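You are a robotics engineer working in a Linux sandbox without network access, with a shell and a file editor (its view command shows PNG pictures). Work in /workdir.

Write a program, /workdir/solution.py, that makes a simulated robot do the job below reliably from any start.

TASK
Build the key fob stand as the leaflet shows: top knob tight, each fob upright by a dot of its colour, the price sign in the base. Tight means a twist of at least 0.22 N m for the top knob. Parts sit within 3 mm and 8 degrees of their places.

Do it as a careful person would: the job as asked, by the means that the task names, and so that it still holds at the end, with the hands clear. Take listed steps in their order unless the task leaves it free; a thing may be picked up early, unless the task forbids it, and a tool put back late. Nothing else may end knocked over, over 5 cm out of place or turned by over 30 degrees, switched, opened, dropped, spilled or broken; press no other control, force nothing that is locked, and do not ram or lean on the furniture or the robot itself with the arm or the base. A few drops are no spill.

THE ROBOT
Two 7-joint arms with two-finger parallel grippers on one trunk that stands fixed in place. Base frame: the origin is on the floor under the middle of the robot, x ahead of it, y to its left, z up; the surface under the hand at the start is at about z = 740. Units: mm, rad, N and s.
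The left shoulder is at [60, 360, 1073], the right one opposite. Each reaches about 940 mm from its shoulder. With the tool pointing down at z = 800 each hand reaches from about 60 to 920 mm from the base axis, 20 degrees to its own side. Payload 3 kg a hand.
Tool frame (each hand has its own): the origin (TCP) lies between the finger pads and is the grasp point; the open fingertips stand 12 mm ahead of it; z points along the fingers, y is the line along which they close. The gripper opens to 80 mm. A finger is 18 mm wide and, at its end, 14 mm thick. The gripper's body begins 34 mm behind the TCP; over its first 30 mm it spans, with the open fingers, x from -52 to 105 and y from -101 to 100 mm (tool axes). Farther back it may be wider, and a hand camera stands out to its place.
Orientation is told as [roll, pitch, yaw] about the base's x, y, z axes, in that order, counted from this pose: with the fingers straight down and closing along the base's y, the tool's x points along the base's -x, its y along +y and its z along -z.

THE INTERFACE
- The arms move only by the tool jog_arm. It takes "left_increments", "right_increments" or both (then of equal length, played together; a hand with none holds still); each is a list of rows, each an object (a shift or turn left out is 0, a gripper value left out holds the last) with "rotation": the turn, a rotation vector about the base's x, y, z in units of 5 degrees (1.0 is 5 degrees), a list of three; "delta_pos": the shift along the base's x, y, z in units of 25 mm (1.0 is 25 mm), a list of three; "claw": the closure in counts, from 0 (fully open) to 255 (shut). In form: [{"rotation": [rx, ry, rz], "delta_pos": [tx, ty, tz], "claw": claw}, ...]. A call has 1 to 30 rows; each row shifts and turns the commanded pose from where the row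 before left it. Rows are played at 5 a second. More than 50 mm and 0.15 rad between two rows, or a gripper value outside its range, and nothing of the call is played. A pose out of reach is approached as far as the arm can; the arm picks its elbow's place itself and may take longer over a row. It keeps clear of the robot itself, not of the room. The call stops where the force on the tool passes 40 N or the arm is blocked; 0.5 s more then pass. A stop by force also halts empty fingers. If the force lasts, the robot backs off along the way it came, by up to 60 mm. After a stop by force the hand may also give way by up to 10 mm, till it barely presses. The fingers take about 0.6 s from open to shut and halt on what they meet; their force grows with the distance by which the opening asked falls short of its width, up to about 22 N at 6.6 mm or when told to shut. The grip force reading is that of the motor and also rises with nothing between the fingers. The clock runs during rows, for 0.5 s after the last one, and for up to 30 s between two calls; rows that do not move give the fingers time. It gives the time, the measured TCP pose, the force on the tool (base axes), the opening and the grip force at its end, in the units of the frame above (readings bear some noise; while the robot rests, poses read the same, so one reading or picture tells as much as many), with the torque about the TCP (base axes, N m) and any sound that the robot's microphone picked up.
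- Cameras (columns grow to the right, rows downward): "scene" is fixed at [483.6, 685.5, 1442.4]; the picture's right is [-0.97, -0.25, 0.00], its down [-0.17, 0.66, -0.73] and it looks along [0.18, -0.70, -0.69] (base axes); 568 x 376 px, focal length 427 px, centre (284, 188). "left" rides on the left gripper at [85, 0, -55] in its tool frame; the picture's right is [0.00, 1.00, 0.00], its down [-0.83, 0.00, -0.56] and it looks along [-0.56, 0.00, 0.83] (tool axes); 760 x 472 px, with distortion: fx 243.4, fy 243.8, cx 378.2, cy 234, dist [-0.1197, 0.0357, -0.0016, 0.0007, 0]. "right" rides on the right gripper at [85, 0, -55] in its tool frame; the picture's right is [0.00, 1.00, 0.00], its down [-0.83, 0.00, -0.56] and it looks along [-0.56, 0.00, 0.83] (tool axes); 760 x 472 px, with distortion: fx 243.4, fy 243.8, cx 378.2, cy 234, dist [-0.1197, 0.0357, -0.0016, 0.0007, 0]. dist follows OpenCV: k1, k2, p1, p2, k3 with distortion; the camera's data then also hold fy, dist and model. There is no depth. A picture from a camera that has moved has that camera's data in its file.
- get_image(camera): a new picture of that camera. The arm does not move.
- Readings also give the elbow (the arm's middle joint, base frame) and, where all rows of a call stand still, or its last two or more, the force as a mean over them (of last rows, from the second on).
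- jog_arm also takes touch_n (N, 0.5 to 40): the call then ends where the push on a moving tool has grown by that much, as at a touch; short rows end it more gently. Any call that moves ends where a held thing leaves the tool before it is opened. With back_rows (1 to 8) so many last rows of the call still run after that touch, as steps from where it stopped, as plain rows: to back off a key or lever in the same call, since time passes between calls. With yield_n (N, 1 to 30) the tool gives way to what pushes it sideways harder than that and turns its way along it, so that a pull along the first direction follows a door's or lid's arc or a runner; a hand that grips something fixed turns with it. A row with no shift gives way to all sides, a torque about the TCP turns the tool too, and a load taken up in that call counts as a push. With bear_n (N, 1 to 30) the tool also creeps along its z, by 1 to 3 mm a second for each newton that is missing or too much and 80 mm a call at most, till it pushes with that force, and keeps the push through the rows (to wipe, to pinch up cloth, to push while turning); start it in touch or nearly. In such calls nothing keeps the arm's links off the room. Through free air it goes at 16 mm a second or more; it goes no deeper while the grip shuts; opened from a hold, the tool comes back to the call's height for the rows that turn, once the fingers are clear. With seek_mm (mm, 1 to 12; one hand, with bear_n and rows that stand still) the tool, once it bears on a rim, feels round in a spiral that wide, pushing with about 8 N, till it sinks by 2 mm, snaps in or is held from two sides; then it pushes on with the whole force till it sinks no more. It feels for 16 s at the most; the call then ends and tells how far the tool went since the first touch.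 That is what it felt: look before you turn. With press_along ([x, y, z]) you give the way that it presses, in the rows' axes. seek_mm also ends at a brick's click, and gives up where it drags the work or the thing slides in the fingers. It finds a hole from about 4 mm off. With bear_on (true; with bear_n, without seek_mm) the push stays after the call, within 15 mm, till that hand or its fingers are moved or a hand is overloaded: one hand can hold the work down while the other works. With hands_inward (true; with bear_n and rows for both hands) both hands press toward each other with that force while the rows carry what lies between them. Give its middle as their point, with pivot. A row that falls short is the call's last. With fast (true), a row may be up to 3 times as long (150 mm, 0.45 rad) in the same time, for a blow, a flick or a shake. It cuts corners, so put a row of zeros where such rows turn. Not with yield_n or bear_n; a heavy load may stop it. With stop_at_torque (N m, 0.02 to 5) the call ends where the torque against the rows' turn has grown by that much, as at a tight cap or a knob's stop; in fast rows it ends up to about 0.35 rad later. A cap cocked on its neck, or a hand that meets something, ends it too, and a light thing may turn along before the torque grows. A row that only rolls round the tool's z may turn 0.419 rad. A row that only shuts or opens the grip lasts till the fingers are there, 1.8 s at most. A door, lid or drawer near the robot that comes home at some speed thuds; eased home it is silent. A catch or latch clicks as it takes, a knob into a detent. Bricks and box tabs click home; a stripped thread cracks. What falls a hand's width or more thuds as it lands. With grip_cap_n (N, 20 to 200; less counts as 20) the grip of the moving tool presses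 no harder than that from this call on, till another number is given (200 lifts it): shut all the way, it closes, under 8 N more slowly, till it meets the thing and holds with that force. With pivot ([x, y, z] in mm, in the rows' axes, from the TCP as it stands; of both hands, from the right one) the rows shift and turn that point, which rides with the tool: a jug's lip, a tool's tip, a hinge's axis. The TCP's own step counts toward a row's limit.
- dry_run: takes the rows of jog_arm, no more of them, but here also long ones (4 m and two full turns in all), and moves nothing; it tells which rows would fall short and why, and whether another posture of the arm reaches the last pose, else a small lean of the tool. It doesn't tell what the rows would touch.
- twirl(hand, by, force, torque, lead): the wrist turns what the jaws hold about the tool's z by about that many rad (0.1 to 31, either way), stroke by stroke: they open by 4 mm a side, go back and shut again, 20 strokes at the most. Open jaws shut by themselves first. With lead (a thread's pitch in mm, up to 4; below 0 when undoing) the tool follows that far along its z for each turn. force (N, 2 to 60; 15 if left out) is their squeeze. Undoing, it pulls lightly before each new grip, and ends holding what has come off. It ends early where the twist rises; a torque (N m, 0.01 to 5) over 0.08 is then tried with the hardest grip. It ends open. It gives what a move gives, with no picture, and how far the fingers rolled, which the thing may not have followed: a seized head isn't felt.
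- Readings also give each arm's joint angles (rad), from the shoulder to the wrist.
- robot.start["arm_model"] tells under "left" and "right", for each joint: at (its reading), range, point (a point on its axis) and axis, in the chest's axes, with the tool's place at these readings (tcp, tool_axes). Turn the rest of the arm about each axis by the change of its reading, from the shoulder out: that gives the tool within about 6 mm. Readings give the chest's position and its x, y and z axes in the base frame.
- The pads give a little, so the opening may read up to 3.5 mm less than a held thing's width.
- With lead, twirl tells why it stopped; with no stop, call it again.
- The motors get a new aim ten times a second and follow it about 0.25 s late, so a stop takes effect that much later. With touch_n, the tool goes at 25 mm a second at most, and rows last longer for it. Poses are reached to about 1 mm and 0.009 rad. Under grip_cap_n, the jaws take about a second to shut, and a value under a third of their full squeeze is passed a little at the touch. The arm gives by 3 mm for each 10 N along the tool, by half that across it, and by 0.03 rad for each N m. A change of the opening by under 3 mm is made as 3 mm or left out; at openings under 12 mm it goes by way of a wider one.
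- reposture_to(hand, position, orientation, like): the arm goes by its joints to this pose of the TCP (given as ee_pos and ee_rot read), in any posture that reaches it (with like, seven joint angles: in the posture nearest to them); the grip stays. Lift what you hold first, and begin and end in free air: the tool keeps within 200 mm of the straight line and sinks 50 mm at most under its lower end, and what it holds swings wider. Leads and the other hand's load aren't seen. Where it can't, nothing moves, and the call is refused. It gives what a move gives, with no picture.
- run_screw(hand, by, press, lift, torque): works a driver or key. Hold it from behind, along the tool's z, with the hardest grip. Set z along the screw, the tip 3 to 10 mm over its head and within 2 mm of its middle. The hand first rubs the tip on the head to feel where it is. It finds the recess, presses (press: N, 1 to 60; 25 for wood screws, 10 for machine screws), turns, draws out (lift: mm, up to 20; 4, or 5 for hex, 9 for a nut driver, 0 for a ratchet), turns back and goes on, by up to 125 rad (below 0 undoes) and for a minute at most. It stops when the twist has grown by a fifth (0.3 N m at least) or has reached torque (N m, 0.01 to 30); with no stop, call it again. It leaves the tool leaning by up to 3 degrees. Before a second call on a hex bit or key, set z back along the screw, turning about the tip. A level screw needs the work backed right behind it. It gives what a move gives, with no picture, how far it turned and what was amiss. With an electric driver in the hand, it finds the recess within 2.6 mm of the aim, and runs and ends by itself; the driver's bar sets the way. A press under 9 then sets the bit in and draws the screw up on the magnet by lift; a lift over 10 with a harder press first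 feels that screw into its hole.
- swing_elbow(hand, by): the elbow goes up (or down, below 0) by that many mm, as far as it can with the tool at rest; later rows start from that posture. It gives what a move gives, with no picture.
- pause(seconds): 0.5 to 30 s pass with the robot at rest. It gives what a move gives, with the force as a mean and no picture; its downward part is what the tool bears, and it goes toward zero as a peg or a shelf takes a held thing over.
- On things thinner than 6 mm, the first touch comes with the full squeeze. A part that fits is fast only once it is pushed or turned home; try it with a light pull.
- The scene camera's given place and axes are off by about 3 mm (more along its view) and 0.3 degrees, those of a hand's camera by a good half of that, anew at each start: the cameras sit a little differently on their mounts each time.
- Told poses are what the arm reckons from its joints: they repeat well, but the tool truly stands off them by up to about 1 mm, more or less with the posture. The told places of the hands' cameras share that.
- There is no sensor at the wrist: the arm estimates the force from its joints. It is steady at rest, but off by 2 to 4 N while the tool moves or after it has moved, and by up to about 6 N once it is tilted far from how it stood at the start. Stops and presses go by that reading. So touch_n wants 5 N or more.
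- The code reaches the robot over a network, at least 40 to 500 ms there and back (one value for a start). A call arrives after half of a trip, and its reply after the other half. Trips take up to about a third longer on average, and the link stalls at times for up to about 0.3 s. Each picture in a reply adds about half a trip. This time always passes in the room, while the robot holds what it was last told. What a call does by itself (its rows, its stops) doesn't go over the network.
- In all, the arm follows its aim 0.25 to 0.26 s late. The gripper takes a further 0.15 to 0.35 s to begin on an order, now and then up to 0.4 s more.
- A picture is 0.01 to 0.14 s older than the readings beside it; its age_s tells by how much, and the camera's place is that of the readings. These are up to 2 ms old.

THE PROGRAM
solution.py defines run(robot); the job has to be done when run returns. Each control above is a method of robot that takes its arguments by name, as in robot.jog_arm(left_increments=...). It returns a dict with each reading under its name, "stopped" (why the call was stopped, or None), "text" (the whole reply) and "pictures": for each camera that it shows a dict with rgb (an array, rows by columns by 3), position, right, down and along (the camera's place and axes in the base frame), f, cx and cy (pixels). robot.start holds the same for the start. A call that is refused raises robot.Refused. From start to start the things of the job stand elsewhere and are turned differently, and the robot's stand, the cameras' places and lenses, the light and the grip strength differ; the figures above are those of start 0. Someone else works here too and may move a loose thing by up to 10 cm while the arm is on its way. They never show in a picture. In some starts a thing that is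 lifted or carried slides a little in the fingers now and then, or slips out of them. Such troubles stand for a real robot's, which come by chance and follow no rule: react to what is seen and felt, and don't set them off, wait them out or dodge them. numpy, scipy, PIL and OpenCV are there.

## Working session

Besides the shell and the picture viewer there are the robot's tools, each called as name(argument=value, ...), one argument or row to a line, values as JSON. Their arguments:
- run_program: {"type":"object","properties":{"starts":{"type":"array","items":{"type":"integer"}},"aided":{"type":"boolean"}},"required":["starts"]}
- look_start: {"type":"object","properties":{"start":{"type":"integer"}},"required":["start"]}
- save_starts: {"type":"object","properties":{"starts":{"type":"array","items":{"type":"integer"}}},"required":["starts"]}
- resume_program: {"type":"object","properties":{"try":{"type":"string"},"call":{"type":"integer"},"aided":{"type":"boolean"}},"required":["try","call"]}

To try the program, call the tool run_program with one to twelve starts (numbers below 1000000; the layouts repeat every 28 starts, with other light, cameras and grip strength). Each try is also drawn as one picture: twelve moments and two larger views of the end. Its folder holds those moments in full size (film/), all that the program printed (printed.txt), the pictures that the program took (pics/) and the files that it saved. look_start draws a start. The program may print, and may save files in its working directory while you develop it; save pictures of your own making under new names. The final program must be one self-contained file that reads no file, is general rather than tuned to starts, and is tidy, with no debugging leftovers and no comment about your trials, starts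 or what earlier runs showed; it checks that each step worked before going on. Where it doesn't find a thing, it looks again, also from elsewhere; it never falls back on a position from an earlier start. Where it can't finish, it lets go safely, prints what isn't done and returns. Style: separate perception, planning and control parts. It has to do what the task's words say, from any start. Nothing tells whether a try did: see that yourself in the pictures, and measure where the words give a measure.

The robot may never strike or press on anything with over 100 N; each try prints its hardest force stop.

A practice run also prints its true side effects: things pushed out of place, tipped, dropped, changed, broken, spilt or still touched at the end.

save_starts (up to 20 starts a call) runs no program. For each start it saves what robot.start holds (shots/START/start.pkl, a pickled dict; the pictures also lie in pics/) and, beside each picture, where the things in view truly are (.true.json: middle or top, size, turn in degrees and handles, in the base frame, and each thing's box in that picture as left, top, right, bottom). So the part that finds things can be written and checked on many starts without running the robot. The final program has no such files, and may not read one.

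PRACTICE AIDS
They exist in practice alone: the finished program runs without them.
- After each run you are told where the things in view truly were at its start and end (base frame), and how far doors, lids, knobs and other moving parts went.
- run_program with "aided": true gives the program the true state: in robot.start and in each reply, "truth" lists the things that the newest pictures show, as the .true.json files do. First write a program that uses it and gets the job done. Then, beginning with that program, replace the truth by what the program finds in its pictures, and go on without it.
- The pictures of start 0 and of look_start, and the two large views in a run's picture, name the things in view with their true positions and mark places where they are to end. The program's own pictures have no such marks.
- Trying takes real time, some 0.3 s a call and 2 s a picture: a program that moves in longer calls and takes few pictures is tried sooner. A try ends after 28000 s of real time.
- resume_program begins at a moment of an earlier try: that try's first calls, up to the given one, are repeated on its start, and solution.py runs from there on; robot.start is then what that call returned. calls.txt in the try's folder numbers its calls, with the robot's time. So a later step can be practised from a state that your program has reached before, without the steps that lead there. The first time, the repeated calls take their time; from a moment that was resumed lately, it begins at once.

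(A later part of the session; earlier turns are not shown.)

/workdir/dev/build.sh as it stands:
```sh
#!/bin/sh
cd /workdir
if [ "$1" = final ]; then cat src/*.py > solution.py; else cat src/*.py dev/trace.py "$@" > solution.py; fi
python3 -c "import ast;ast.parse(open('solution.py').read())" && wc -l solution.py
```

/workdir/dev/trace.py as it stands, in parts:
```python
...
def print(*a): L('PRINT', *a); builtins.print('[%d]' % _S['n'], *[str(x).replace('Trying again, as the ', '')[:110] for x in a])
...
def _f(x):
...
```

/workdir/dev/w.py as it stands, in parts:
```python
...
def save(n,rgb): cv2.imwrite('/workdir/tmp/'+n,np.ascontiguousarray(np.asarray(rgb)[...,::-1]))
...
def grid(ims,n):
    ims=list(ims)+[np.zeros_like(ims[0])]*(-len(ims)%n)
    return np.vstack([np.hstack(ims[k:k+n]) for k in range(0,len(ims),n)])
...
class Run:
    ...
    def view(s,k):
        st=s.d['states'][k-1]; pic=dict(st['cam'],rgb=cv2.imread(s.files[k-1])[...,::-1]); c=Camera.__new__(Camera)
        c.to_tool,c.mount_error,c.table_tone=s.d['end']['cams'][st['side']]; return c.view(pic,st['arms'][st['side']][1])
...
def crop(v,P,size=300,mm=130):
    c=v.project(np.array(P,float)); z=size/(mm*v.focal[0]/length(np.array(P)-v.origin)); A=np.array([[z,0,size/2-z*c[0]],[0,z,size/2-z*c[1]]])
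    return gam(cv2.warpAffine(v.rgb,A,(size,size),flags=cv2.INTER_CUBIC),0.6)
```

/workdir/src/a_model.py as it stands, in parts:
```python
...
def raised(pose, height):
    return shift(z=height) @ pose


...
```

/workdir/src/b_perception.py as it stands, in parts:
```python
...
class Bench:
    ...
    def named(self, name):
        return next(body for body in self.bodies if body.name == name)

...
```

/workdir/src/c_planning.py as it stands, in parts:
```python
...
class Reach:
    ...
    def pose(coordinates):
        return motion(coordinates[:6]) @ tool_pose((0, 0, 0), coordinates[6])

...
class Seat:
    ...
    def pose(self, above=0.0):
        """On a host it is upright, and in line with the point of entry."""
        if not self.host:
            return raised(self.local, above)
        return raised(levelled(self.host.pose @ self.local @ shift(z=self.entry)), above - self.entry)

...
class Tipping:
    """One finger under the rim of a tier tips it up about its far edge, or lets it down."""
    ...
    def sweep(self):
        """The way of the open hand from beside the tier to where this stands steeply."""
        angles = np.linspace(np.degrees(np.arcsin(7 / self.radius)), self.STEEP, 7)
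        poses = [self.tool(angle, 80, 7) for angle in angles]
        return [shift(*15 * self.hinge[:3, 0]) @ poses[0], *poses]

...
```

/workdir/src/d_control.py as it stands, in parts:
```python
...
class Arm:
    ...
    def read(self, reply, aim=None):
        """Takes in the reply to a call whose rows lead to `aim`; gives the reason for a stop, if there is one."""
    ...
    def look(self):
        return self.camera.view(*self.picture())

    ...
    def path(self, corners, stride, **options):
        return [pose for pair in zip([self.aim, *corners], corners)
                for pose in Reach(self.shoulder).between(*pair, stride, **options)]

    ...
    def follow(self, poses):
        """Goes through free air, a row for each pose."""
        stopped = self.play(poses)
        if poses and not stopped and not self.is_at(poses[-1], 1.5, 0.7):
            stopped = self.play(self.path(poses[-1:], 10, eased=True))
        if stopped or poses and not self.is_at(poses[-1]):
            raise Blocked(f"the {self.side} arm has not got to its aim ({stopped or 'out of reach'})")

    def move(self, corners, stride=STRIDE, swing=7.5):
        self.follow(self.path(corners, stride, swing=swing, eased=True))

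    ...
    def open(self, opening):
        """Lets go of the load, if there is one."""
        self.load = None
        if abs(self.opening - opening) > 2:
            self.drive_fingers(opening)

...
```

resume_program(
  try="031_start82",
  call=116,
)

```text
start 82: the program ran to its end; ended at 613 s after 168 calls; force stops 1, the hardest at 40 N; side effects: none; picture: runs/033_start82/film.png
truly, at the start (base frame, mm): stand base middle [783.0, -149.0, 847.0], turned -107.0 degrees; short sleeve middle [625.0, -117.0, 750.0], turned 84.0 degrees; long sleeve middle [612.0, -207.0, 767.0], turned 72.0 degrees; orange sleeve middle [716.0, 71.0, 762.0], turned 57.0 degrees; large tier middle [882.0, 98.0, 755.0], turned 75.0 degrees; small tier middle [806.0, -350.0, 755.0], turned -80.0 degrees; red key fob middle [586.0, -316.0, 778.0], turned -103.0 degrees; blue key fob middle [572.0, -376.0, 778.0], turned -103.0 degrees; red key fob middle [625.0, -325.0, 778.0], turned -103.0 degrees; blue key fob middle [612.0, -385.0, 778.0], turned -103.0 degrees; red key fob middle [664.0, -333.0, 778.0], turned -103.0 degrees; blue key fob middle [651.0, -394.0, 778.0], turned -103.0 degrees; red key fob middle [703.0, -342.0, 778.0], turned -103.0 degrees; blue key fob middle [690.0, -403.0, 778.0], turned -103.0 degrees; green key fob middle [559.0, -437.0, 778.0], turned -103.0 degrees; green key fob middle [598.0, -446.0, 778.0], turned -103.0 degrees
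truly, at the end (base frame, mm): 
[59] fingers have missed the small tier.
[93] fingers have missed the small tier.
[127] fingers have missed the small tier.
[150] right arm has not got to its aim (stopped in row 5 (right hand): the force on the tool passed its limit at 40 
[166] practice step done
[168] Not done: small tier not in place, orange sleeve not in place, knob not in place, red fob not in place, red fo
calls 168 pics 35 sim 612.7 real 514 heard []
```

```bash
cd /workdir; W=130 dev/lg 033_start82 14 60 all | grep -v " dry \| pic [0-9]* [lr]" | head -60;  W=150 dev/lg 033_start82 145 152 all
```

```text
14 jog r 27 [865.3 -241.7 841.8] [8.5 -4.9 -53.8] F [1.3 -0.4 1.] Tz 0.01 w 79.6 
15 search small tier pic 5 3 True [898.2 -265.2 755.] z [-0.0, 0.0, -1.0] xz -0.00 None
15 = choose -> None
15 = choose -> None
15 = better_spot [small tier,orange sleeve,knob] -> None
17 jog r 14 [897.8 -265.1 809.7] [0. -20. -14.9] F [1.4 1.4 1.] Tz -0.25 w 79.6 
18 jog r 1 [897.8 -265. 809.6] [0. -20. -14.9] F [1.3 1.4 1.] Tz -0.24 w 0.0 
19 fit refine small tier pic 6 [898.4 -265.2 770. -180. 0. 59.3] d [0.23 -0.03 0 0. 0. 0.11] sup 0.82 pres 0.96
20 jog r 1 [898.8 -264.7 809.6] [0. -19.9 -14.9] F [1.2 1. 1.1] Tz -0.11 w 0.0 
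21 jog r 19 {t6.0} [899. -264.9 784.9] [0.1 -20.2 -15.] F [1.9 0.1 6.2] Tz -0.10 w 0.0 
21 = feel [898.4 -265.2 781.9 0 -20. -14.9] -> 3.05
22 jog r 1 [899. -264.9 784.9] [0.1 -20.2 -14.9] F [2.9 0.3 4.5] Tz -0.07 w 0.0 
23 jog r 15 {'bear_n': 15, 'press_along': [0, 0, -1]} [850.7 -323.2 785.1] [0.3 -20.7 -14.9] F [6.3 3.3 14.1] Tz -0.09 w 0.0 
24 jog r 5 [846.6 -325.8 799.6] [0.1 -20.3 -14.8] F [0.3 -0.5 0.4] Tz -0.02 w 0.0 
25 jog r 5 [850.9 -323.9 809.7] [0.1 -20.2 -14.8] F [0.2 -0.2 -0.1] Tz 0.01 w 0.0 
25 > find small tier
27 jog r 10 [817.3 -328.4 910.6] [-0.3 0.1 2.4] F [0.7 0.1 -0.9] Tz -0.14 w 0.0 
28 jog r 1 [817.2 -328.2 910.4] [-0.2 0.1 2.4] F [0.7 0.2 -0.9] Tz -0.14 w 79.6 
31 jog r 12 [833.4 -353.2 909.6] [0.1 0.3 62.3] F [0.2 -0.4 -0.2] Tz -0.08 w 79.6 
32 search small tier pic 8 2 True [846.7 -325.7 755.] z [-0.0, -0.0, -1.0] xz -0.00 None
34 jog r 11 [817. -327.1 845.5] [0.2 0.1 2.5] F [0.5 0.2 -0.7] Tz -0.14 w 79.6 
37 jog r 12 [833.9 -352.3 845.7] [-0.1 0.1 62.2] F [0.9 0.6 -0.2] Tz -0.04 w 79.6 
40 jog r 19 [831. -300.3 845.1] [0.1 0. -57.4] F [1. -0.2 0.4] Tz -0.01 w 79.6 
41 search small tier pic 11 3 True [846.7 -325.9 755.] z [-0.0, 0.0, -1.0] xz -0.00 None
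41 = choose -> None
41 = choose -> None
41 = better_spot [small tier,orange sleeve,knob] -> None
43 jog r 13 [820.6 -347.8 812.9] [31.7 0. -50.3] F [0.2 1.2 -0.7] Tz 0.11 w 79.6 
44 fit refine small tier pic 12 [846.7 -326.5 770. -180. 0. 35.] d [0.02 -0.6 0 0. 0. 0.06] sup 0.86 pres 0.95
45 jog r 1 [820.2 -347.9 812.] [31.6 0. -49.8] F [0.3 0.8 -1.] Tz 0.00 w 79.6 
46 jog r 24 {t6.0} [820.4 -348.6 779.3] [31.6 0. -49.8] F [0.9 0.3 0.8] Tz 0.07 w 79.6 STOP 24  touch
47 jog r 1 [820.3 -348.7 780.4] [31.6 0. -49.8] F [1.5 0.5 0.] Tz 0.07 w 79.6 
48 jog r 4 {t6.0} [820. -347.8 779.6] [31.6 0. -49.8] F [1. 1.3 0.9] Tz -0.03 w 79.6 STOP 4  touch
48 = feel [820.9 -348.2 776.3 31.7 0. -49.9] -> 3.35
49 jog r 1 [820. -347.8 779.6] [31.6 0. -49.8] F [1. 1.3 1.] Tz -0.04 w 79.6 
50 jog r 30 [885.6 -294.2 860.9] [20.8 0.1 -50.1] F [2.6 1.1 -1.2] Tz -0.13 w 79.6 
51 jog r 6 [895.7 -284.7 848.5] [20.1 -0.1 -50.1] F [1.9 1.1 -1.1] Tz -0.11 w 79.6 
52 jog r 6 [888.2 -291.9 844.3] [20.2 -0.1 -50.1] F [1.7 0.1 -1.1] Tz 0.04 w 79.6 
53 jog r 1 [888.1 -292. 844.2] [20.1 -0.1 -50.1] F [1.8 0.1 -1.1] Tz 0.05 w 57.6 
54 jog r 6 [880.6 -299. 840.4] [20.2 -0.1 -50.1] F [1.6 -1.1 -1.3] Tz 0.10 w 57.6 
55 jog r 1 [880.7 -299. 840.3] [19.7 0.2 -50.1] F [1.8 -0.7 -1.4] Tz 0.10 w 35.6 
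56 jog r 5 [876. -302. 839.3] [19.7 0.2 -50.1] F [2. 0. -1.2] Tz 0.03 w 35.6 
57 jog r 1 [875.9 -302. 839.3] [20.1 -0.1 -50.1] F [1.4 0.3 -1.] Tz 0.09 w 24.7 
58 jog r 1 [875.9 -302. 839.3] [20.1 -0.1 -50.1] F [1.4 0.2 -1.] Tz 0.09 w 0.0 
59 jog r 1 [875.9 -302. 839.3] [20.1 -0.1 -50.1] F [1.3 0.3 -1.] Tz 0.09 w 30.1 
59 PRINT Trying again, as the fingers have missed the small tier.
59 > find small tier
145 jog r 13 [839.8 -316.1 812.] [31.7 -0.1 -50.3] F [1.6 -0.3 0.4] Tz 0.15 w 79.9 
146 pic 30 right
146 fit refine small tier pic 30 [865.4 -295. 770. -180. 0. 57.9] d [-0.01 -0.31 0 0. 0. 0.09] sup 0.86 pres 0.96
147 jog r 1 [840.2 -317. 812.1] [31.7 -0.1 -49.8] F [1.6 -0.3 -0.1] Tz -0.02 w 79.9 
148 jog r 24 {t6.0} [840.1 -317.2 779.1] [31.4 -0.1 -49.8] F [-0.5 0.3 4.3] Tz 0.00 w 79.6 
148 = feel [839.6 -316.7 776.3 31.7 0. -49.9] -> 2.85
149 jog r 1 [840.1 -317.2 779.1] [31.4 -0.1 -49.8] F [-0.6 0.3 4.1] Tz -0.01 w 79.7 
150 jog r 30 [845.2 -311.4 779.3] [31.1 0.1 -50.1] F [-0.1 0.7 1.2] Tz -0.05 w 79.9 STOP 5  the force on the tool passed its limit at 40 N (the readin
150 PRINT Trying again, as the right arm has not got to its aim (STOP 5  the force on the tool passed its limit at 40 N (the readings are from after t
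150 > find small tier
152 jog r 20 [835.9 -298.7 909.3] [0.1 -0.1 4.8] F [0.8 0.6 -0.5] Tz -0.09 w 79.9 
```

View /workdir/runs/033_start82/film.png

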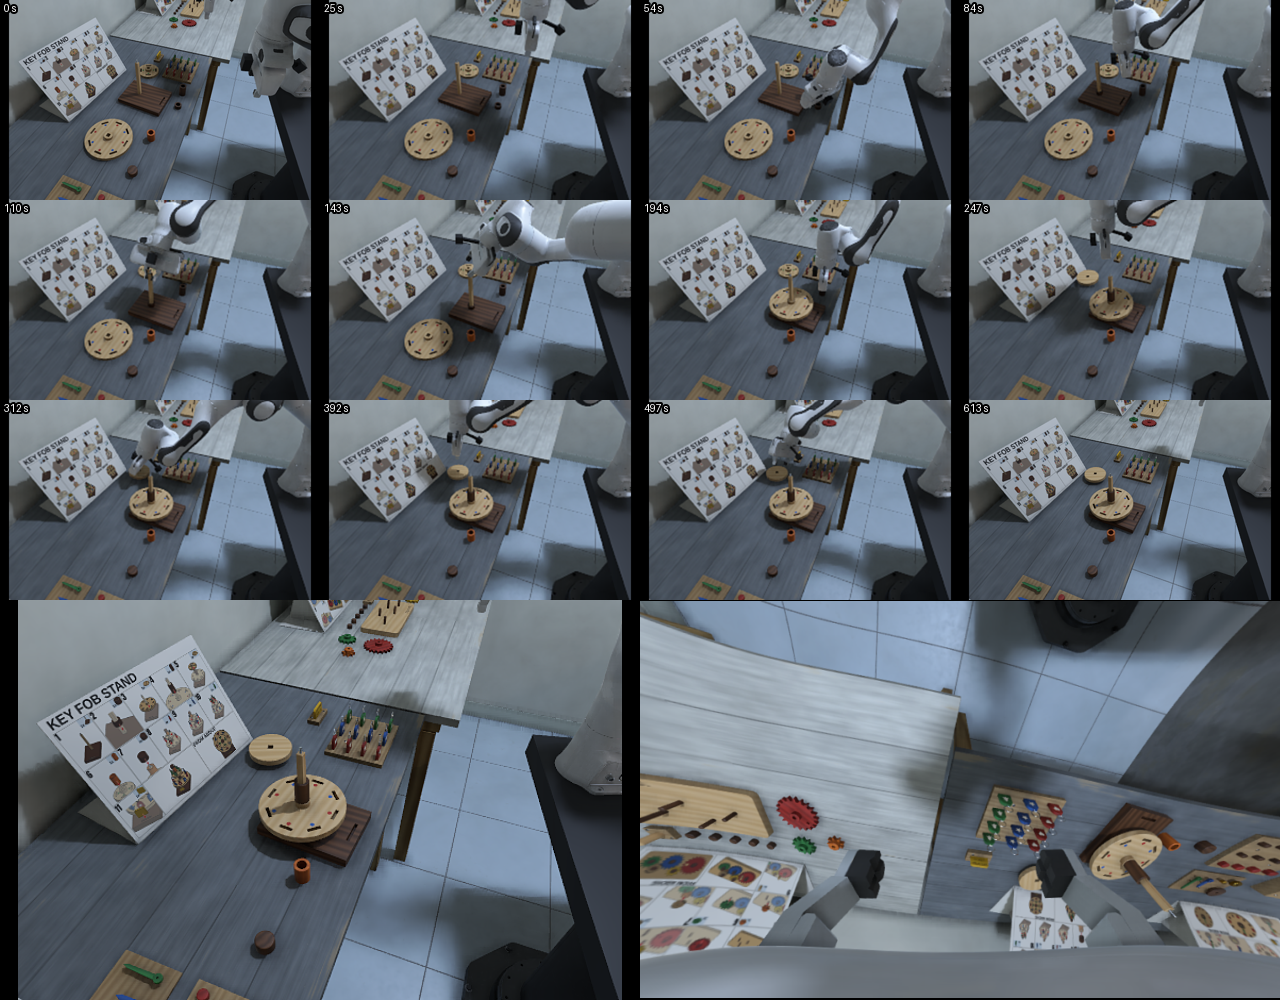

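```bash
cd /workdir; W=130 dev/ev 033_start82 59 140 | grep "3 True"; cat > tmp/code.txt <<'E'
def test(job=job,b=b):
    arm=job.arms['right']; t=b.named('small tier'); up=Tipping(t,220,-1 if arm.pose[2,1]>0 else 1); S=up.sweep()
    print(_f(S[0]),_f(arm.pose))
    arm.look()
    arm.move([raised(arm.aim,1.5)])
    for p in [raised(S[1],1), arm.path([S[2]],4)[-2], S[2], S[3], S[4]]:
        arm.follow(arm.path([p],3)); arm.look()
test()
E
python3 dev/mkresume.py 033_start82 12 "$(cat tmp/code.txt)" True; head -3 runs/033_start82/calls.txt; grep -c . runs/033_start82/calls.txt
```

```text
75 search small tier pic 17 3 True [855.8 -317.2 755.] z [-0.0, 0.0, -1.0] xz -0.00 None
109 search small tier pic 23 3 True [858.5 -305.6 755.] z [-0.0, 0.0, -1.0] xz -0.00 None
2425 solution.py
1 3.5 s jog_arm
2 5.9 s jog_arm
3 9.8 s jog_arm
284
```

resume_program(
  try="033_start82",
  call=165,
)

```text
start 82: the program ran to its end; ended at 383 s after 14 calls; force stops 0; side effects: none; picture: runs/034_start82/film.png
truly, at the start (base frame, mm): stand base middle [783.0, -149.0, 847.0], turned -107.0 degrees; short sleeve middle [625.0, -117.0, 750.0], turned 84.0 degrees; long sleeve middle [612.0, -207.0, 767.0], turned 72.0 degrees; orange sleeve middle [716.0, 71.0, 762.0], turned 57.0 degrees; large tier middle [882.0, 98.0, 755.0], turned 75.0 degrees; small tier middle [806.0, -350.0, 755.0], turned -80.0 degrees; red key fob middle [586.0, -316.0, 778.0], turned -103.0 degrees; blue key fob middle [572.0, -376.0, 778.0], turned -103.0 degrees; red key fob middle [625.0, -325.0, 778.0], turned -103.0 degrees; blue key fob middle [612.0, -385.0, 778.0], turned -103.0 degrees; red key fob middle [664.0, -333.0, 778.0], turned -103.0 degrees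; blue key fob middle [651.0, -394.0, 778.0], turned -103.0 degrees; red key fob middle [703.0, -342.0, 778.0], turned -103.0 degrees; blue key fob middle [690.0, -403.0, 778.0], turned -103.0 degrees; green key fob middle [559.0, -437.0, 778.0], turned -103.0 degrees; green key fob middle [598.0, -446.0, 778.0], turned -103.0 degrees
truly, at the end (base frame, mm): 
[0] [ 820.8 -347.6  779.3   31.7    0.   -50. ] [ 820.2 -347.9  779.4   31.6    0.   -49.8]
[12] practice step done
[14] Not done: small tier not in place, orange sleeve not in place, knob not in place, red fob not in place, red fo
calls 14 pics 6 sim 382.4 real 92 heard []
```

```bash
cd /workdir; W=130 dev/lg 034_start82 0 14 all | grep -v " pic"; cat > dev/pics.py <<'E'
exec(open('/workdir/dev/w.py').read())
r=Run(sys.argv[1]); ims=[]
for k in eval('np.r_[%s]'%sys.argv[2]):
    v=r.view(k); ims.append(crop(v,v.hand.pose[:3,3],int(sys.argv[4]) if len(sys.argv)>4 else 360,float(sys.argv[3])))
save('a.png',grid(ims,3 if len(ims)<7 else 4))
E
python3 dev/pics.py 034_start82 1:7 170
```

```text
0 PRINT [820.8 -347.6 779.3 31.7 0. -50.] [820.2 -347.9 779.4 31.6 0. -49.8]
2 jog r 1 [820.8 -348.3 781.] [31.7 -0.1 -49.8] F [1.5 1.4 0.3] Tz -0.07 w 79.6 
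3 jog r 6 [832.8 -337.8 780.7] [31.6 0. -50.2] F [0.3 0.9 -0.5] Tz -0.18 w 79.7 
5 jog r 6 [834.3 -336.5 795.9] [30.2 -0.3 -50.2] F [0.9 0.3 -1.2] Tz 0.08 w 79.6 
7 jog r 2 [837. -334.6 798.1] [29.7 0. -50.2] F [1.8 0.1 -1.3] Tz -0.19 w 79.6 
9 jog r 7 [842.8 -328.8 815.] [27.9 -0.1 -49.8] F [2.3 0.8 -0.8] Tz -0.07 w 79.6 
11 jog r 7 [852.2 -321.3 831.6] [25.6 0.2 -49.9] F [1.9 0.8 0.] Tz 0.06 w 79.6 
12 PRINT practice step done
12 > finish
13 dry 13 every row is in reach
14 jog r 20 [389.5 -540.8 1079.2] [0.2 -0.1 -0.2] F [0.5 0.4 -0.5] Tz -0.02 w 79.6 
14 PRINT Not done: small tier not in place, orange sleeve not in place, knob not in place, red fob not in place, red fob not in pl
```

View /workdir/tmp/a.png

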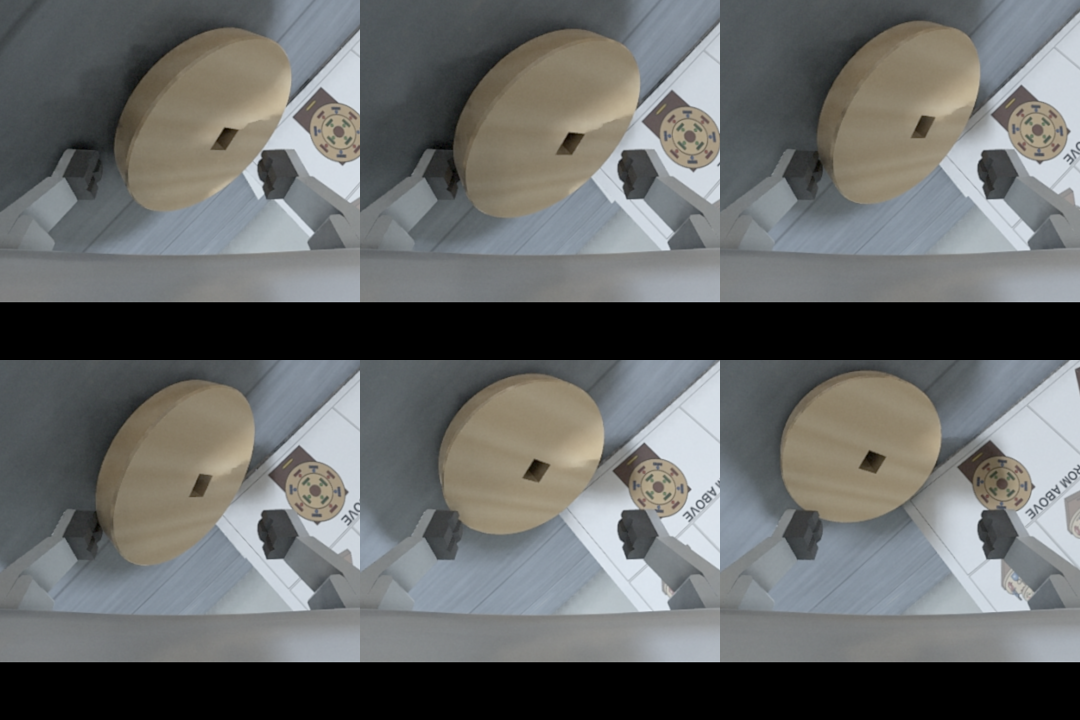

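```bash
cd /workdir && ls && wc -l src/* && cat tmp/code.txt && cat dev/build.sh
```

```text
data
dev
pics
runs
runs_mock
shots
solution.py
src
src_028
src_031
start0
tmp
   376 src/a_model.py
   616 src/b_perception.py
   697 src/c_planning.py
   179 src/d_control.py
   437 src/e_job.py
  2305 total
def test(job=job,b=b):
    arm=job.arms['right']; t=b.named('small tier'); up=Tipping(t,220,-1 if arm.pose[2,1]>0 else 1); S=up.sweep()
    print(_f(S[0]),_f(arm.pose))
    arm.look()
    arm.move([raised(arm.aim,1.5)])
    for p in [raised(S[1],1), arm.path([S[2]],4)[-2], S[2], S[3], S[4]]:
        arm.follow(arm.path([p],3)); arm.look()
test()
#!/bin/sh
cd /workdir
if [ "$1" = final ]; then cat src/*.py > solution.py; else cat src/*.py dev/trace.py "$@" > solution.py; fi
python3 -c "import ast;ast.parse(open('solution.py').read())" && wc -l solution.py
```

```bash
cd /workdir && cat src/e_job.py
```

```text
# =============================================================================
# The job
# =============================================================================

PATIENCE = 14           # steps in a row that may seat nothing
KNOB_TORQUE = 0.45      # N m
SURVEY_SPOTS = {"left": ((540, 170), (700, 130), (740, 400), (540, 470)),
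                "right": ((540, -130), (700, -70), (740, -330), (540, -430))}
# Where to feel for a hole, in mm along the part's own axes. Each round begins with a fresh look.
PECKS = (((0, 0), (1, 0), (-1, 0), (0, 0.9), (0, -0.9)),
         ((0, 0), (1.8, 0), (-1.8, 0), (0.9, 0.9), (-0.9, -0.9)),
         ((0, 0), (-0.9, 0.9), (0.9, -0.9), (2.7, 0), (-2.7, 0)))


class Job:
    def __init__(self, robot):
        self.arms = {side: Arm(robot, side) for side in ("left", "right")}
        self.bench = Bench()
        self.planner = Planner(self.bench, {side: arm.shoulder for side, arm in self.arms.items()})
        self.seats = all_seats(self.bench)
        self.seated = {}        # the parts that are in place, each with its seat
        self.lost = []          # things that have to be looked for
        self.found = []         # things that have been looked for since the last part was seated
        self.ways_back = {}     # how to put back each part that has been taken up
        self.knob_tight = False

    @property
    def to_place(self):
        return [part for part in self.bench.parts if part not in self.seated]

    def free_seats(self, name):
        return [seat for seat in self.seats[name] if seat not in self.seated.values()]

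    # ---- the steps of the leaflet ----

    def build(self):
        self.survey()
        most, idle = 0, 0
        while self.to_place:
            try:
                self.recover()
                self.next_step()
            except Setback as setback:
                print(f"Trying again, as {setback}.")
                self.note_lost(setback.lost)
            most, idle = (len(self.seated), 0) if len(self.seated) > most else (most, idle + 1)
            if idle > PATIENCE:
                raise Setback("the work does not get on")

    def next_step(self):
        if self.bench.knob in self.seated and not self.knob_tight:
            return self.tighten_knob()
        for name in dict.fromkeys(part.name for part in self.to_place):
            parts = sorted((part for part in self.to_place if part.name == name), key=lambda part: not part.tipped)
            on_post = parts[0] in self.bench.stack
            actions = [self.bring, self.move_base_for if on_post else self.move_stand_for]
            if on_post and not parts[0].tipped:
                actions.reverse()
            if "tier" in name:
                actions += [self.right_tier, self.drag_tier]
            if any(action(part) for action, part in itertools.product(actions, parts)):
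                return
            if on_post:
                break
        if self.to_place:
            raise Setback(f"no arm can take the {self.to_place[0].name} to its place", self.to_place[0])

    def bring(self, part):
        """Takes a part to its seat or to a better place on the table, if an arm can."""
        seats = self.free_seats(part.name)
        transfer = self.choose(self.planner.transfers(part, seats)) or self.choose(self.planner.relays(part, seats))
        if transfer:
            with self.learning(self.arms[transfer.side], transfer.pick_pose(), transfer.place_pose()):
                self.carry_out(self.arms[transfer.side], transfer)
        return bool(transfer)

    def tighten_knob(self):
        base, knob = self.bench.base, self.bench.knob
        side, hold = self.planner.knob_grip()
        arm, pose = self.arms[side], levelled(base.pose) @ hold.pose
        self.reach_for(arm, base, hold)
        tight = any(arm.run_down(knob) and arm.wring(shift(*arm.pose[:3, 3] - pose[:3, 3]) @ pose, KNOB_TORQUE)
                    for _ in range(7))
        self.withdraw(arm)
        knob.move_to(self.seated[knob].pose(-KNOB_THREAD))
        if not tight:
            raise Setback("the knob does not come tight")
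        self.confirm(arm, knob)
        self.knob_tight = True

    # ---- looking ----

    def survey(self):
        for height in (325, 290, 360):
            views = []
            for side, arm in self.arms.items():
                self.overhead(arm, tool_pose((*arm.pose[:2, 3], TABLE_Z + height)))
                self.overhead(arm, arm.rest_pose)
            for side, arm in self.arms.items():
                shots = []
                for spot in SURVEY_SPOTS[side]:
                    self.overhead(arm, tool_pose((*spot, TABLE_Z + height)))
                    shots.append(arm.picture())
                self.overhead(arm, arm.rest_pose)
                arm.camera.calibrate(shots)
                views += [arm.camera.view(*shot) for shot in shots]
            missing = self.bench.survey(views)
            if not missing:
                return
        raise Setback("these are not to be seen: " + ", ".join(thing.name for thing in missing))

    def views_of(self, point, above):
        """Pictures of a point from one side after the other."""
        sides = sorted(self.arms, key=lambda side: length(self.arms[side].shoulder - point))
        for side, aside in itertools.product(sides, (0, 60, -60, 120, -120)):
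            arm, pose = self.arms[side], self.planner.viewpoint(side, point, aside, 30, above)
            if self.can_travel(arm, pose):
                self.travel(arm, pose)
                arm.open(80)
                yield arm.look()

    def find(self, body):
        """Looks for a body around the place where it last was, and then from close by."""
        views, around = [], np.r_[body.middle[:2], TABLE_Z]
        for view in self.views_of(around, 170):
            views.append(view)
            if len(views) >= 2 and self.bench.search(body, views, around, 200 + 40 * len(views)):
                closer = list(itertools.islice(self.views_of(body.middle, 90), 3)) if body.tipped else []
                if not closer or self.bench.search(body, closer, body.middle, 60):
                    return
        raise Setback(f"the {body.name} is not to be seen")

    def measure(self, arm, body):
        """Measures a body from where the hand is."""
        view, whole = arm.look(), self.bench.whole_of(body)
        if not self.bench.refine(whole, [view]):
            raise Setback(f"the {whole.name} is not where it was", whole)
        # What sits on another thing may be hidden by its neighbours; it is known well enough from that thing.
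        if body is not whole and not self.bench.refine(body, [view]) and body.tipped:
            raise Setback(f"the {body.name} is not where it was", body)
        return view

    def confirm(self, arm, part):
        """Makes sure that a part sits where it was put."""
        if part in self.bench.stack:
            self.travel(arm, self.planner.viewpoint(arm.side, part.middle))
        views = itertools.chain([arm.look()], itertools.islice(self.views_of(part.middle, 120), 2))
        if not any(self.bench.sits(part, view) for view in views):
            raise Setback(f"the {part.name} does not sit in its place", part)

    # ---- after a setback ----

    @contextmanager
    def learning(self, arm, pick, place):
        """Where the hand is blocked at one of these poses, the planner is told to try another way next time."""
        try:
            yield
        except Blocked:
            self.planner.avoid(arm.side, place if arm.load else pick)
            raise

    def note_lost(self, body):
        for one in (self.bench.whole_of(body), body) if body else ():
            if one not in self.lost:
                self.lost.append(one)

    def recover(self):
        self.free_hands()
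        while self.lost:
            body = self.lost[0]
            self.find(body)
            self.found.append(self.lost.pop(0))
            self.seated.pop(body, None)
            for seat in self.free_seats(body.name) if body in self.bench.parts else ():
                if seat.holds(body):
                    self.seated[body] = seat
                    self.bench.set_host(body, seat.host)
        self.knob_tight &= self.bench.knob in self.seated

    def free_hands(self):
        """Puts what a hand holds back where it came from or, failing that, on a free spot."""
        for arm in self.arms.values():
            transfer = self.ways_back.pop(arm.load, None)
            if arm.load in self.bench.parts and not transfer:
                self.note_lost(arm.load)
                transfer = self.planner.way_down(arm.side, arm.load, Hold(arm.grip, round(arm.load_width)))
            if transfer:
                with self.learning(arm, arm.aim, transfer.place_pose()):
                    arm.follow(self.planner.carry_route(transfer, arm.aim))
                    self.insert(arm, transfer)
        self.lower_loads()

    def lower_loads(self):
        """Sets what a hand holds straight down on whatever is under it."""
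        for arm in self.arms.values():
            if arm.load:
                self.note_lost(arm.load)
                arm.feel(raised(arm.aim, TABLE_Z - 4 - arm.load.surface(8)[:, 2].min()), 4, 14)
                arm.open(min(arm.opening + FINGER_ROOM, 80))
                self.withdraw(arm)

    # ---- moving about ----

    def overhead(self, arm, pose):
        if not arm.is_at(pose):
            arm.move([pose])

    def route(self, arm, pose):
        return self.planner.route(arm.side, arm.aim, pose, arm.opening)

    def make_way_for(self, arm):
        """Sends the other arm to rest, and this one too if it has got into an awkward posture."""
        for other in sorted(self.arms.values(), key=lambda other: other is arm):
            if other is not arm or other.swivel > 55 or other.bent_over:
                self.send_to_rest(other)

    def send_to_rest(self, arm):
        """With its wrist bent over backwards, an arm has to go to some other pose high up, and on by its joints."""
        detours = [tool_pose((*spot, arm.rest_pose[2, 3]), 0, pitch)
                   for pitch in (-60, -45, 0) for spot in (arm.pose[:2, 3], *SURVEY_SPOTS[arm.side])]
        ways = (self.route(arm, pose) for pose in [arm.rest_pose, *detours])
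        way = [] if arm.is_at(arm.rest_pose) else next(filter(arm.can_follow, ways), None)
        if way is None:
            raise Blocked(f"the {arm.side} arm finds no way up")
        arm.move(way)
        if arm.swivel > 22 or not arm.is_at(arm.rest_pose):
            arm.unwind()

    def travel(self, arm, pose):
        self.make_way_for(arm)
        arm.move(self.route(arm, pose))

    def can_travel(self, arm, pose, *further):
        self.make_way_for(arm)
        return arm.can_follow([*self.route(arm, pose), *further])

    def withdraw(self, arm):
        arm.move([self.planner.hover(arm.aim, round(arm.opening))], 15)

    # ---- handling the parts ----

    def choose(self, transfers):
        """The first of these transfers that the robot says it can follow."""
        for transfer in transfers[:12]:
            arm, pick = self.arms[transfer.side], transfer.pick_pose()
            way = self.planner.carry_route(transfer, raised(pick, self.planner.lift(transfer.part)))
            if self.can_travel(arm, pick) and self.can_travel(arm, pick, *way, transfer.place_pose()):
                return transfer
        return None

    def carry_out(self, arm, transfer):
        part, seat = transfer.part, transfer.seat
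        if transfer.hides_seat:
            self.travel(arm, transfer.ready_pose())
            self.measure(arm, seat.host)
        self.reach_for(arm, part, transfer.hold)
        lifted = raised(arm.aim, self.planner.lift(part))
        way = self.planner.carry_route(transfer, lifted)
        self.ways_back[part] = self.planner.way_back(transfer)
        arm.grasp(part, transfer.hold)
        self.bench.set_host(part, None)
        arm.move([lifted], 6)
        arm.follow(way)
        self.insert(arm, transfer)
        if seat.host:
            self.confirm(arm, part)
            self.seated[part], self.found = seat, []
        elif not seat.steady:
            self.note_lost(part)

    def reach_for(self, arm, body, hold):
        """Brings the open fingers around a body, after a look at it from just above."""
        self.travel(arm, self.planner.hover(body.pose @ hold.pose, hold.opening))
        arm.open(hold.opening)
        gone = [part for part in self.bench.missing(self.measure(arm, body)) if part not in self.found]
        if gone:
            raise Setback(f"the {gone[0].name} has been moved", gone[0])
        pose = (body.pose if body.tipped else levelled(body.pose)) @ hold.pose
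        arm.move([raised(pose, arm.aim[2, 3] - pose[2, 3])])
        if hold.shallow:
            left = arm.feel(raised(pose, -3), 1.5) - 3
            body.move_to(raised(body.pose, left + TIP_CLEARANCE))
            arm.move([raised(arm.aim, TIP_CLEARANCE)])
        else:
            left = arm.feel(pose, 5, 9)
        if left > 3:
            self.withdraw(arm)
            raise Blocked(f"something is in the way of the fingers at the {body.name}", body)

    def take_aim(self, arm, transfer):
        """Measures the seat, if the load leaves it in view, and how the load sits in the fingers."""
        part = transfer.part
        view = arm.look() if transfer.hides_seat else self.measure(arm, transfer.seat.host)
        grip = self.bench.grip_seen(part, view, arm.grip)
        if grip is None:
            self.ways_back.pop(part, None)
            raise Setback(f"the {part.name} has shifted in the fingers")
        arm.carry(part, grip)

    def engage(self, arm, transfer):
        """Lowers the load, feeling about for the hole if need be; gives the tool's pose for the seated part."""
        seat = transfer.seat
        for pecks in PECKS:
            if seat.host:
                self.take_aim(arm, transfer)
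            ready, rim = arm.aim, 0.0
            for peck in pecks:
                seated = seat.pose() @ transfer.twin @ shift(*peck) @ arm.grip
                arm.move([raised(seated, arm.aim[2, 3] - seated[2, 3])])
                left = arm.feel(raised(seated, seat.entry - 12 if seat.slides else -3),
                                1.5 if transfer.hold.shallow else 3)
                if left < max(7, min(rim - 3, 11)) or not seat.entry:
                    return seated
                rim = left
                arm.play([raised(arm.aim, 4)])
            arm.move([ready], 6)
        raise Blocked(f"the {transfer.part.name} does not go into its place", transfer.part)

    def insert(self, arm, transfer):
        """Sets the load in its seat and lets go."""
        part, seat = transfer.part, transfer.seat
        seated = self.engage(arm, transfer)
        if seat.slides:
            arm.feel(raised(seated, transfer.drop), 5, 9)
        arm.open(transfer.hold.opening)
        part.move_to(righted(part, seat.pose() @ transfer.twin))
        self.bench.set_host(part, seat.host)
        self.withdraw(arm)

    # ---- tiers whose hubs are out of reach ----

    def drag_tier(self, tier):
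        """Presses the shut fingers on a tier and pulls it to a better place, if there is one."""
        for side, hold, pull in self.planner.drags(tier, self.free_seats(tier.name))[:12]:
            arm, press = self.arms[side], tier.pose @ hold.pose
            if self.can_travel(arm, press, shift(*pull) @ press):
                with self.learning(arm, press, press):
                    self.reach_for(arm, tier, hold)
                self.note_lost(tier)
                tier.move_to(shift(*pull) @ tier.pose)
                arm.wipe(pull)
                self.withdraw(arm)
                return True
        return False

    def right_tier(self, tier):
        """Turns a tier over where it lies, if it is upside down and there is room."""
        for _, side, finger, up, down in self.planner.turnovers(tier)[:60:3] if tier.overturned else ():
            arm, way = self.arms[side], Tipping(tier, up, finger).sweep() + Tipping(tier, down, -finger).sweep()[::-1]
            if self.can_travel(arm, *way):
                with self.learning(arm, way[0], way[-1]):
                    self.reach_for(arm, tier, Hold(inverse(tier.pose) @ way[0], 80, shallow=True))
                    self.note_lost(tier)
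                    self.turn_over(arm, tier, Tipping(tier, up, finger), Tipping(tier, down, -finger))
                return True
        return False

    def turn_over(self, arm, tier, up, down):
        """Tips a tier up with one finger, pinches its rim, and lets it down on the other finger."""
        hold = Hold(inverse(down.seat().pose()) @ down.pinch(), DISC_THICKNESS)
        transfer = Transfer(0, arm.side, tier, hold, down.seat(), np.eye(4))
        arm.follow(arm.path(up.sweep() + [up.pinch(80)], 5))
        for opening in (58, 36, 24):
            arm.move([up.pinch(opening)], 5)
            arm.open(opening)
        tier.move_to(arm.pose @ inverse(hold.pose))
        arm.grasp(tier, hold)
        arm.move([raised(arm.aim, 15)], 6)
        arm.follow(self.planner.carry_route(transfer, arm.aim))
        arm.feel(down.pinch(), 3)
        for opening in (36, 58, 80):
            arm.open(opening)
            arm.move([down.pinch(opening)], 5)
        arm.follow(arm.path([raised(pose, 2) for pose in down.sweep()[-2::-1]], 5))
        tier.move_to(down.hinge @ shift(down.radius))
        self.withdraw(arm)

    # ---- handling the stand ----

    def move_base_for(self, part):
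        """Moves the base by its post, if that makes the rest of the stack easier."""
        base, stack = self.bench.base, self.bench.stack
        spot = self.planner.better_spot(stack[stack.index(part):])
        if spot is None:
            return False
        goal = shift(*(spot - base.pose[:2, 3])) @ base.pose
        for side, grip in self.planner.post_grips(goal)[:12]:
            if self.can_travel(self.arms[side], base.pose @ grip, goal @ grip):
                self.shift_stand(self.arms[side], Hold(grip, base.grip_width), goal)
                return True
        return False

    def move_stand_for(self, part):
        """Moves and turns the stand by its knob, if that brings the part or its seat within reach."""
        base = self.bench.base
        names = dict.fromkeys(other.name for other in [part, *self.to_place])
        goal = self.planner.stand_goal(part, [self.free_seats(name) for name in names])
        if goal is not None:
            clockwise = wrap(bearing(base.pose[:3, 0]) - bearing(goal[:3, 0]) - 170) + 170
            side, hold = self.planner.knob_grip(clockwise, goal[:2, 3])
            self.shift_stand(self.arms[side], hold, goal)
        return goal is not None

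    def shift_stand(self, arm, hold, goal):
        """Lifts the stand a little and sets it down at the goal."""
        base = self.bench.base
        self.reach_for(arm, base, hold)
        height = arm.pose[2, 3]
        arm.grasp(base, hold)
        end = goal @ arm.grip
        end = raised(end, height - end[2, 3])
        arm.move([raised(arm.aim, STAND_LIFT + 3), raised(end, STAND_LIFT + 3)], 10, 5)
        arm.feel(raised(end, -3), 3, 14)
        arm.open(hold.opening)
        base.move_to(goal)
        self.withdraw(arm)
        self.travel(arm, self.planner.viewpoint(arm.side, base.middle))
        self.measure(arm, base)

    def finish(self):
        """Lets go of everything and takes the hands clear."""
        for step in (self.free_hands, self.lower_loads, *[lambda: self.make_way_for(None)] * 2):
            try:
                step()
            except Setback as setback:
                print(f"On the way out, {setback}.")


def run(robot):
    job = Job(robot)
    try:
        job.build()
    except Setback as setback:
        print(f"Stopped, as {setback}.")
    job.finish()
    undone = [f"{part.name} not in place" for part in job.to_place] + ["knob not tight"] * (not job.knob_tight)
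    print("Not done: " + ", ".join(undone) + "." if undone else "The key fob stand is built.")
```

```bash
cd /workdir && cat src/d_control.py
```

```text
# =============================================================================
# Control
# =============================================================================

ROWS_PER_CALL = 30
STRIDE = 45.0   # mm a row
TOUCH = 6.0     # N
REST_JOINTS = [-0.5, -0.6, 0.0, 2.6, 0.0, 1.1, -0.5]    # rad


class Setback(Exception):
    """A step has not worked out. `lost` is a thing whose place is no longer known."""

    def __init__(self, reason, lost=None):
        super().__init__(reason)
        self.lost = lost


class Blocked(Setback):
    """The hand has not got to where it was to go."""


class Arm:
    """One arm with its gripper and camera. What it holds moves along with it."""

    def __init__(self, robot, side):
        self.robot, self.side = robot, side
        self.load, self.grip, self.load_width = None, None, 0.0
        self.read(robot.start)
        self.aim = self.pose
        self.camera = Camera(robot.start["pictures"][side], self.pose)
        self.shoulder = (np.array(robot.start["arm_model"][side]["point"][0]) @ robot.start["chest axes"]
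                         + robot.start["chest position"])
        self.rest_pose = tool_pose((390, 540 * np.sign(self.shoulder[1]), TABLE_Z + 340))

    def read(self, reply, aim=None):
        """Takes in the reply to a call whose rows lead to `aim`; gives the reason for a stop, if there is one."""
        attitude = Rotation.from_euler("xyz", reply[f"{self.side}_ee_rot"]).as_rotvec(degrees=True)
        self.pose = motion(np.r_[reply[f"{self.side}_ee_pos"], attitude]) @ TOOL_DOWN
        self.opening, self.twist = reply[f"{self.side}_width"], reply[f"{self.side}_wrist_torque"][2]
        joints = np.degrees(reply[f"{self.side}_joint angles"])
        self.swivel, self.bent_over = abs(joints[2]), abs(joints[4]) > 90 and joints[5] < 0
        stopped = reply["stopped"] or ""
        if aim is None or stopped and "row's line" not in stopped:
            aim = self.pose
        elif stopped:
            along = unit(aim[:3, 3] - self.aim[:3, 3])
            aim = shift(*along * (along @ (self.pose[:3, 3] - aim[:3, 3]))) @ aim
        # Rows count from the commanded pose, which is not told. The measured pose scatters around it.
        offset, spin = step_between(np.eye(4), inverse(aim) @ self.pose)
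        self.aim = aim @ motion(np.r_[offset, spin] * (0.3 if self.is_at(aim, 1.5, 0.7) else 1))
        if self.load:
            self.load.move_to(self.pose @ inverse(self.grip))
            if self.opening < self.load_width - 4:
                lost, self.load = self.load, None
                raise Setback(f"the {lost.name} has slipped from the fingers", lost)
        return stopped

    def is_at(self, pose, distance=4.0, angle=2.5):
        offset, spin = step_between(self.pose, pose)
        return length(offset) < distance and length(spin) < angle

    def call(self, control, **arguments):
        try:
            return getattr(self.robot, control)(**arguments)
        except self.robot.Refused as refusal:
            raise Setback(f"the robot refuses {control} ({refusal})") from refusal

    def picture(self):
        return self.call("get_image", camera=self.side)["pictures"][self.side], self.opening

    def look(self):
        return self.camera.view(*self.picture())

    def rows(self, poses, **extra):
        steps = [step_between(*pair) for pair in zip([self.aim, *poses], poses)]
        rows = [{"delta_pos": (offset / 25).tolist(), "rotation": (spin / 5).tolist()} for offset, spin in steps]
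        return {f"{self.side}_increments": [row | extra for row in rows]}

    def play(self, poses, **options):
        """Sends a row for each pose; gives the reason for a stop, if there is one."""
        while poses:
            poses = self.path(poses[:1], 49, swing=8.4)[:-1] + poses
            batch, poses = poses[:ROWS_PER_CALL], poses[ROWS_PER_CALL:]
            stopped = self.read(self.call("jog_arm", **self.rows(batch), **options), batch[-1])
            if stopped or not self.is_at(batch[-1], 30, 10):
                return stopped or "out of reach"
        return ""

    def drive_fingers(self, opening):
        self.read(self.call("jog_arm", **self.rows([self.aim], claw=round(255 * (1 - opening / 80)))), self.aim)

    def unwind(self):
        """Brings the elbow, which creeps aside in the course of work, upright again at the rest pose."""
        self.read(self.call("reposture_to", hand=self.side, position=self.rest_pose[:3, 3].tolist(),
                            orientation=[0, 0, 0], like=REST_JOINTS))

    def path(self, corners, stride, **options):
        return [pose for pair in zip([self.aim, *corners], corners)
                for pose in Reach(self.shoulder).between(*pair, stride, **options)]

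    def can_follow(self, corners):
        poses = self.path(corners, 50, swing=12)
        poses = poses[::-(len(poses) // ROWS_PER_CALL + 1)][::-1]
        return not poses or "fall short" not in self.call("dry_run", **self.rows(poses))["text"]

    def follow(self, poses):
        """Goes through free air, a row for each pose."""
        stopped = self.play(poses)
        if poses and not stopped and not self.is_at(poses[-1], 1.5, 0.7):
            stopped = self.play(self.path(poses[-1:], 10, eased=True))
        if stopped or poses and not self.is_at(poses[-1]):
            raise Blocked(f"the {self.side} arm has not got to its aim ({stopped or 'out of reach'})")

    def move(self, corners, stride=STRIDE, swing=7.5):
        self.follow(self.path(corners, stride, swing=swing, eased=True))

    def feel(self, pose, stride, touch=TOUCH):
        """Goes toward the pose until something is in the way; gives the height that is left."""
        for _ in range(4):
            before = self.pose[2, 3]
            stopped = self.play(self.path([pose], stride), touch_n=touch)
            left = self.pose[2, 3] - pose[2, 3]
            if not stopped or left < 1.5 or before - self.pose[2, 3] < 3:
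                break
            # The force reading drifts on the way, so a touch counts once it comes twice at one place.
            self.play([raised(self.aim, 2)])
        return left

    def wipe(self, offset):
        """Moves sideways while pressing down."""
        self.play([self.aim] * 6 + self.path([shift(*offset) @ self.aim], 9), bear_n=15, press_along=[0, 0, -1])
        self.aim = self.pose

    def open(self, opening):
        """Lets go of the load, if there is one."""
        self.load = None
        if abs(self.opening - opening) > 2:
            self.drive_fingers(opening)

    def grasp(self, body, hold):
        """Shuts the fingers on a body; they centre it, so only offsets along their faces remain."""
        offset, spin = step_between(np.eye(4), inverse(body.pose @ hold.pose) @ self.pose)
        self.drive_fingers(0)
        if not (-3.5 < self.opening - hold.width < 1.5 if hold.final else self.opening > hold.width / 2):
            self.open(hold.opening)
            raise Blocked(f"the fingers have missed the {body.name}", body)
        self.carry(body, hold.pose @ motion(np.r_[offset, spin] * (1, 0, 1, 0, 1, 0)))

    def carry(self, body, grip):
        self.load, self.grip, self.load_width = body, grip, self.opening
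        body.move_to(self.pose @ inverse(grip))

    def run_down(self, body):
        """Turns the body between the fingers along a 1 mm thread; tells whether it has met its seat."""
        stopped = self.read(self.call("twirl", hand=self.side, by=31, force=30, torque=0.2, lead=1.0))
        if "nothing" in stopped:
            raise Setback(f"the {body.name} is not between the fingers", body)
        return bool(stopped)

    def wring(self, pose, torque):
        """Turns clockwise while pressing down, which keeps the work from turning; tells whether the torque is met."""
        idle, opening = [self.twist], self.opening
        self.move([pose])
        idle.append(self.twist)
        self.drive_fingers(0)
        self.play([self.aim] * 8, bear_n=15)
        rest, twists, met = np.median(idle + [self.twist]), [0.0] * 4, False
        while not met and len(twists) < 20:
            if self.play([self.aim @ turn("z", angle) for angle in (2, 4, 4, 4)], bear_n=15):
                break
            twists.append(self.twist - rest)
            # Weak fingers slide round before the full torque is reached, so a lasting smaller one counts too.
            met = np.mean(twists[-2:]) >= torque or np.mean(twists[-5:]) >= 0.7 * torque
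        self.aim = self.pose
        self.open(opening)
        return met
```

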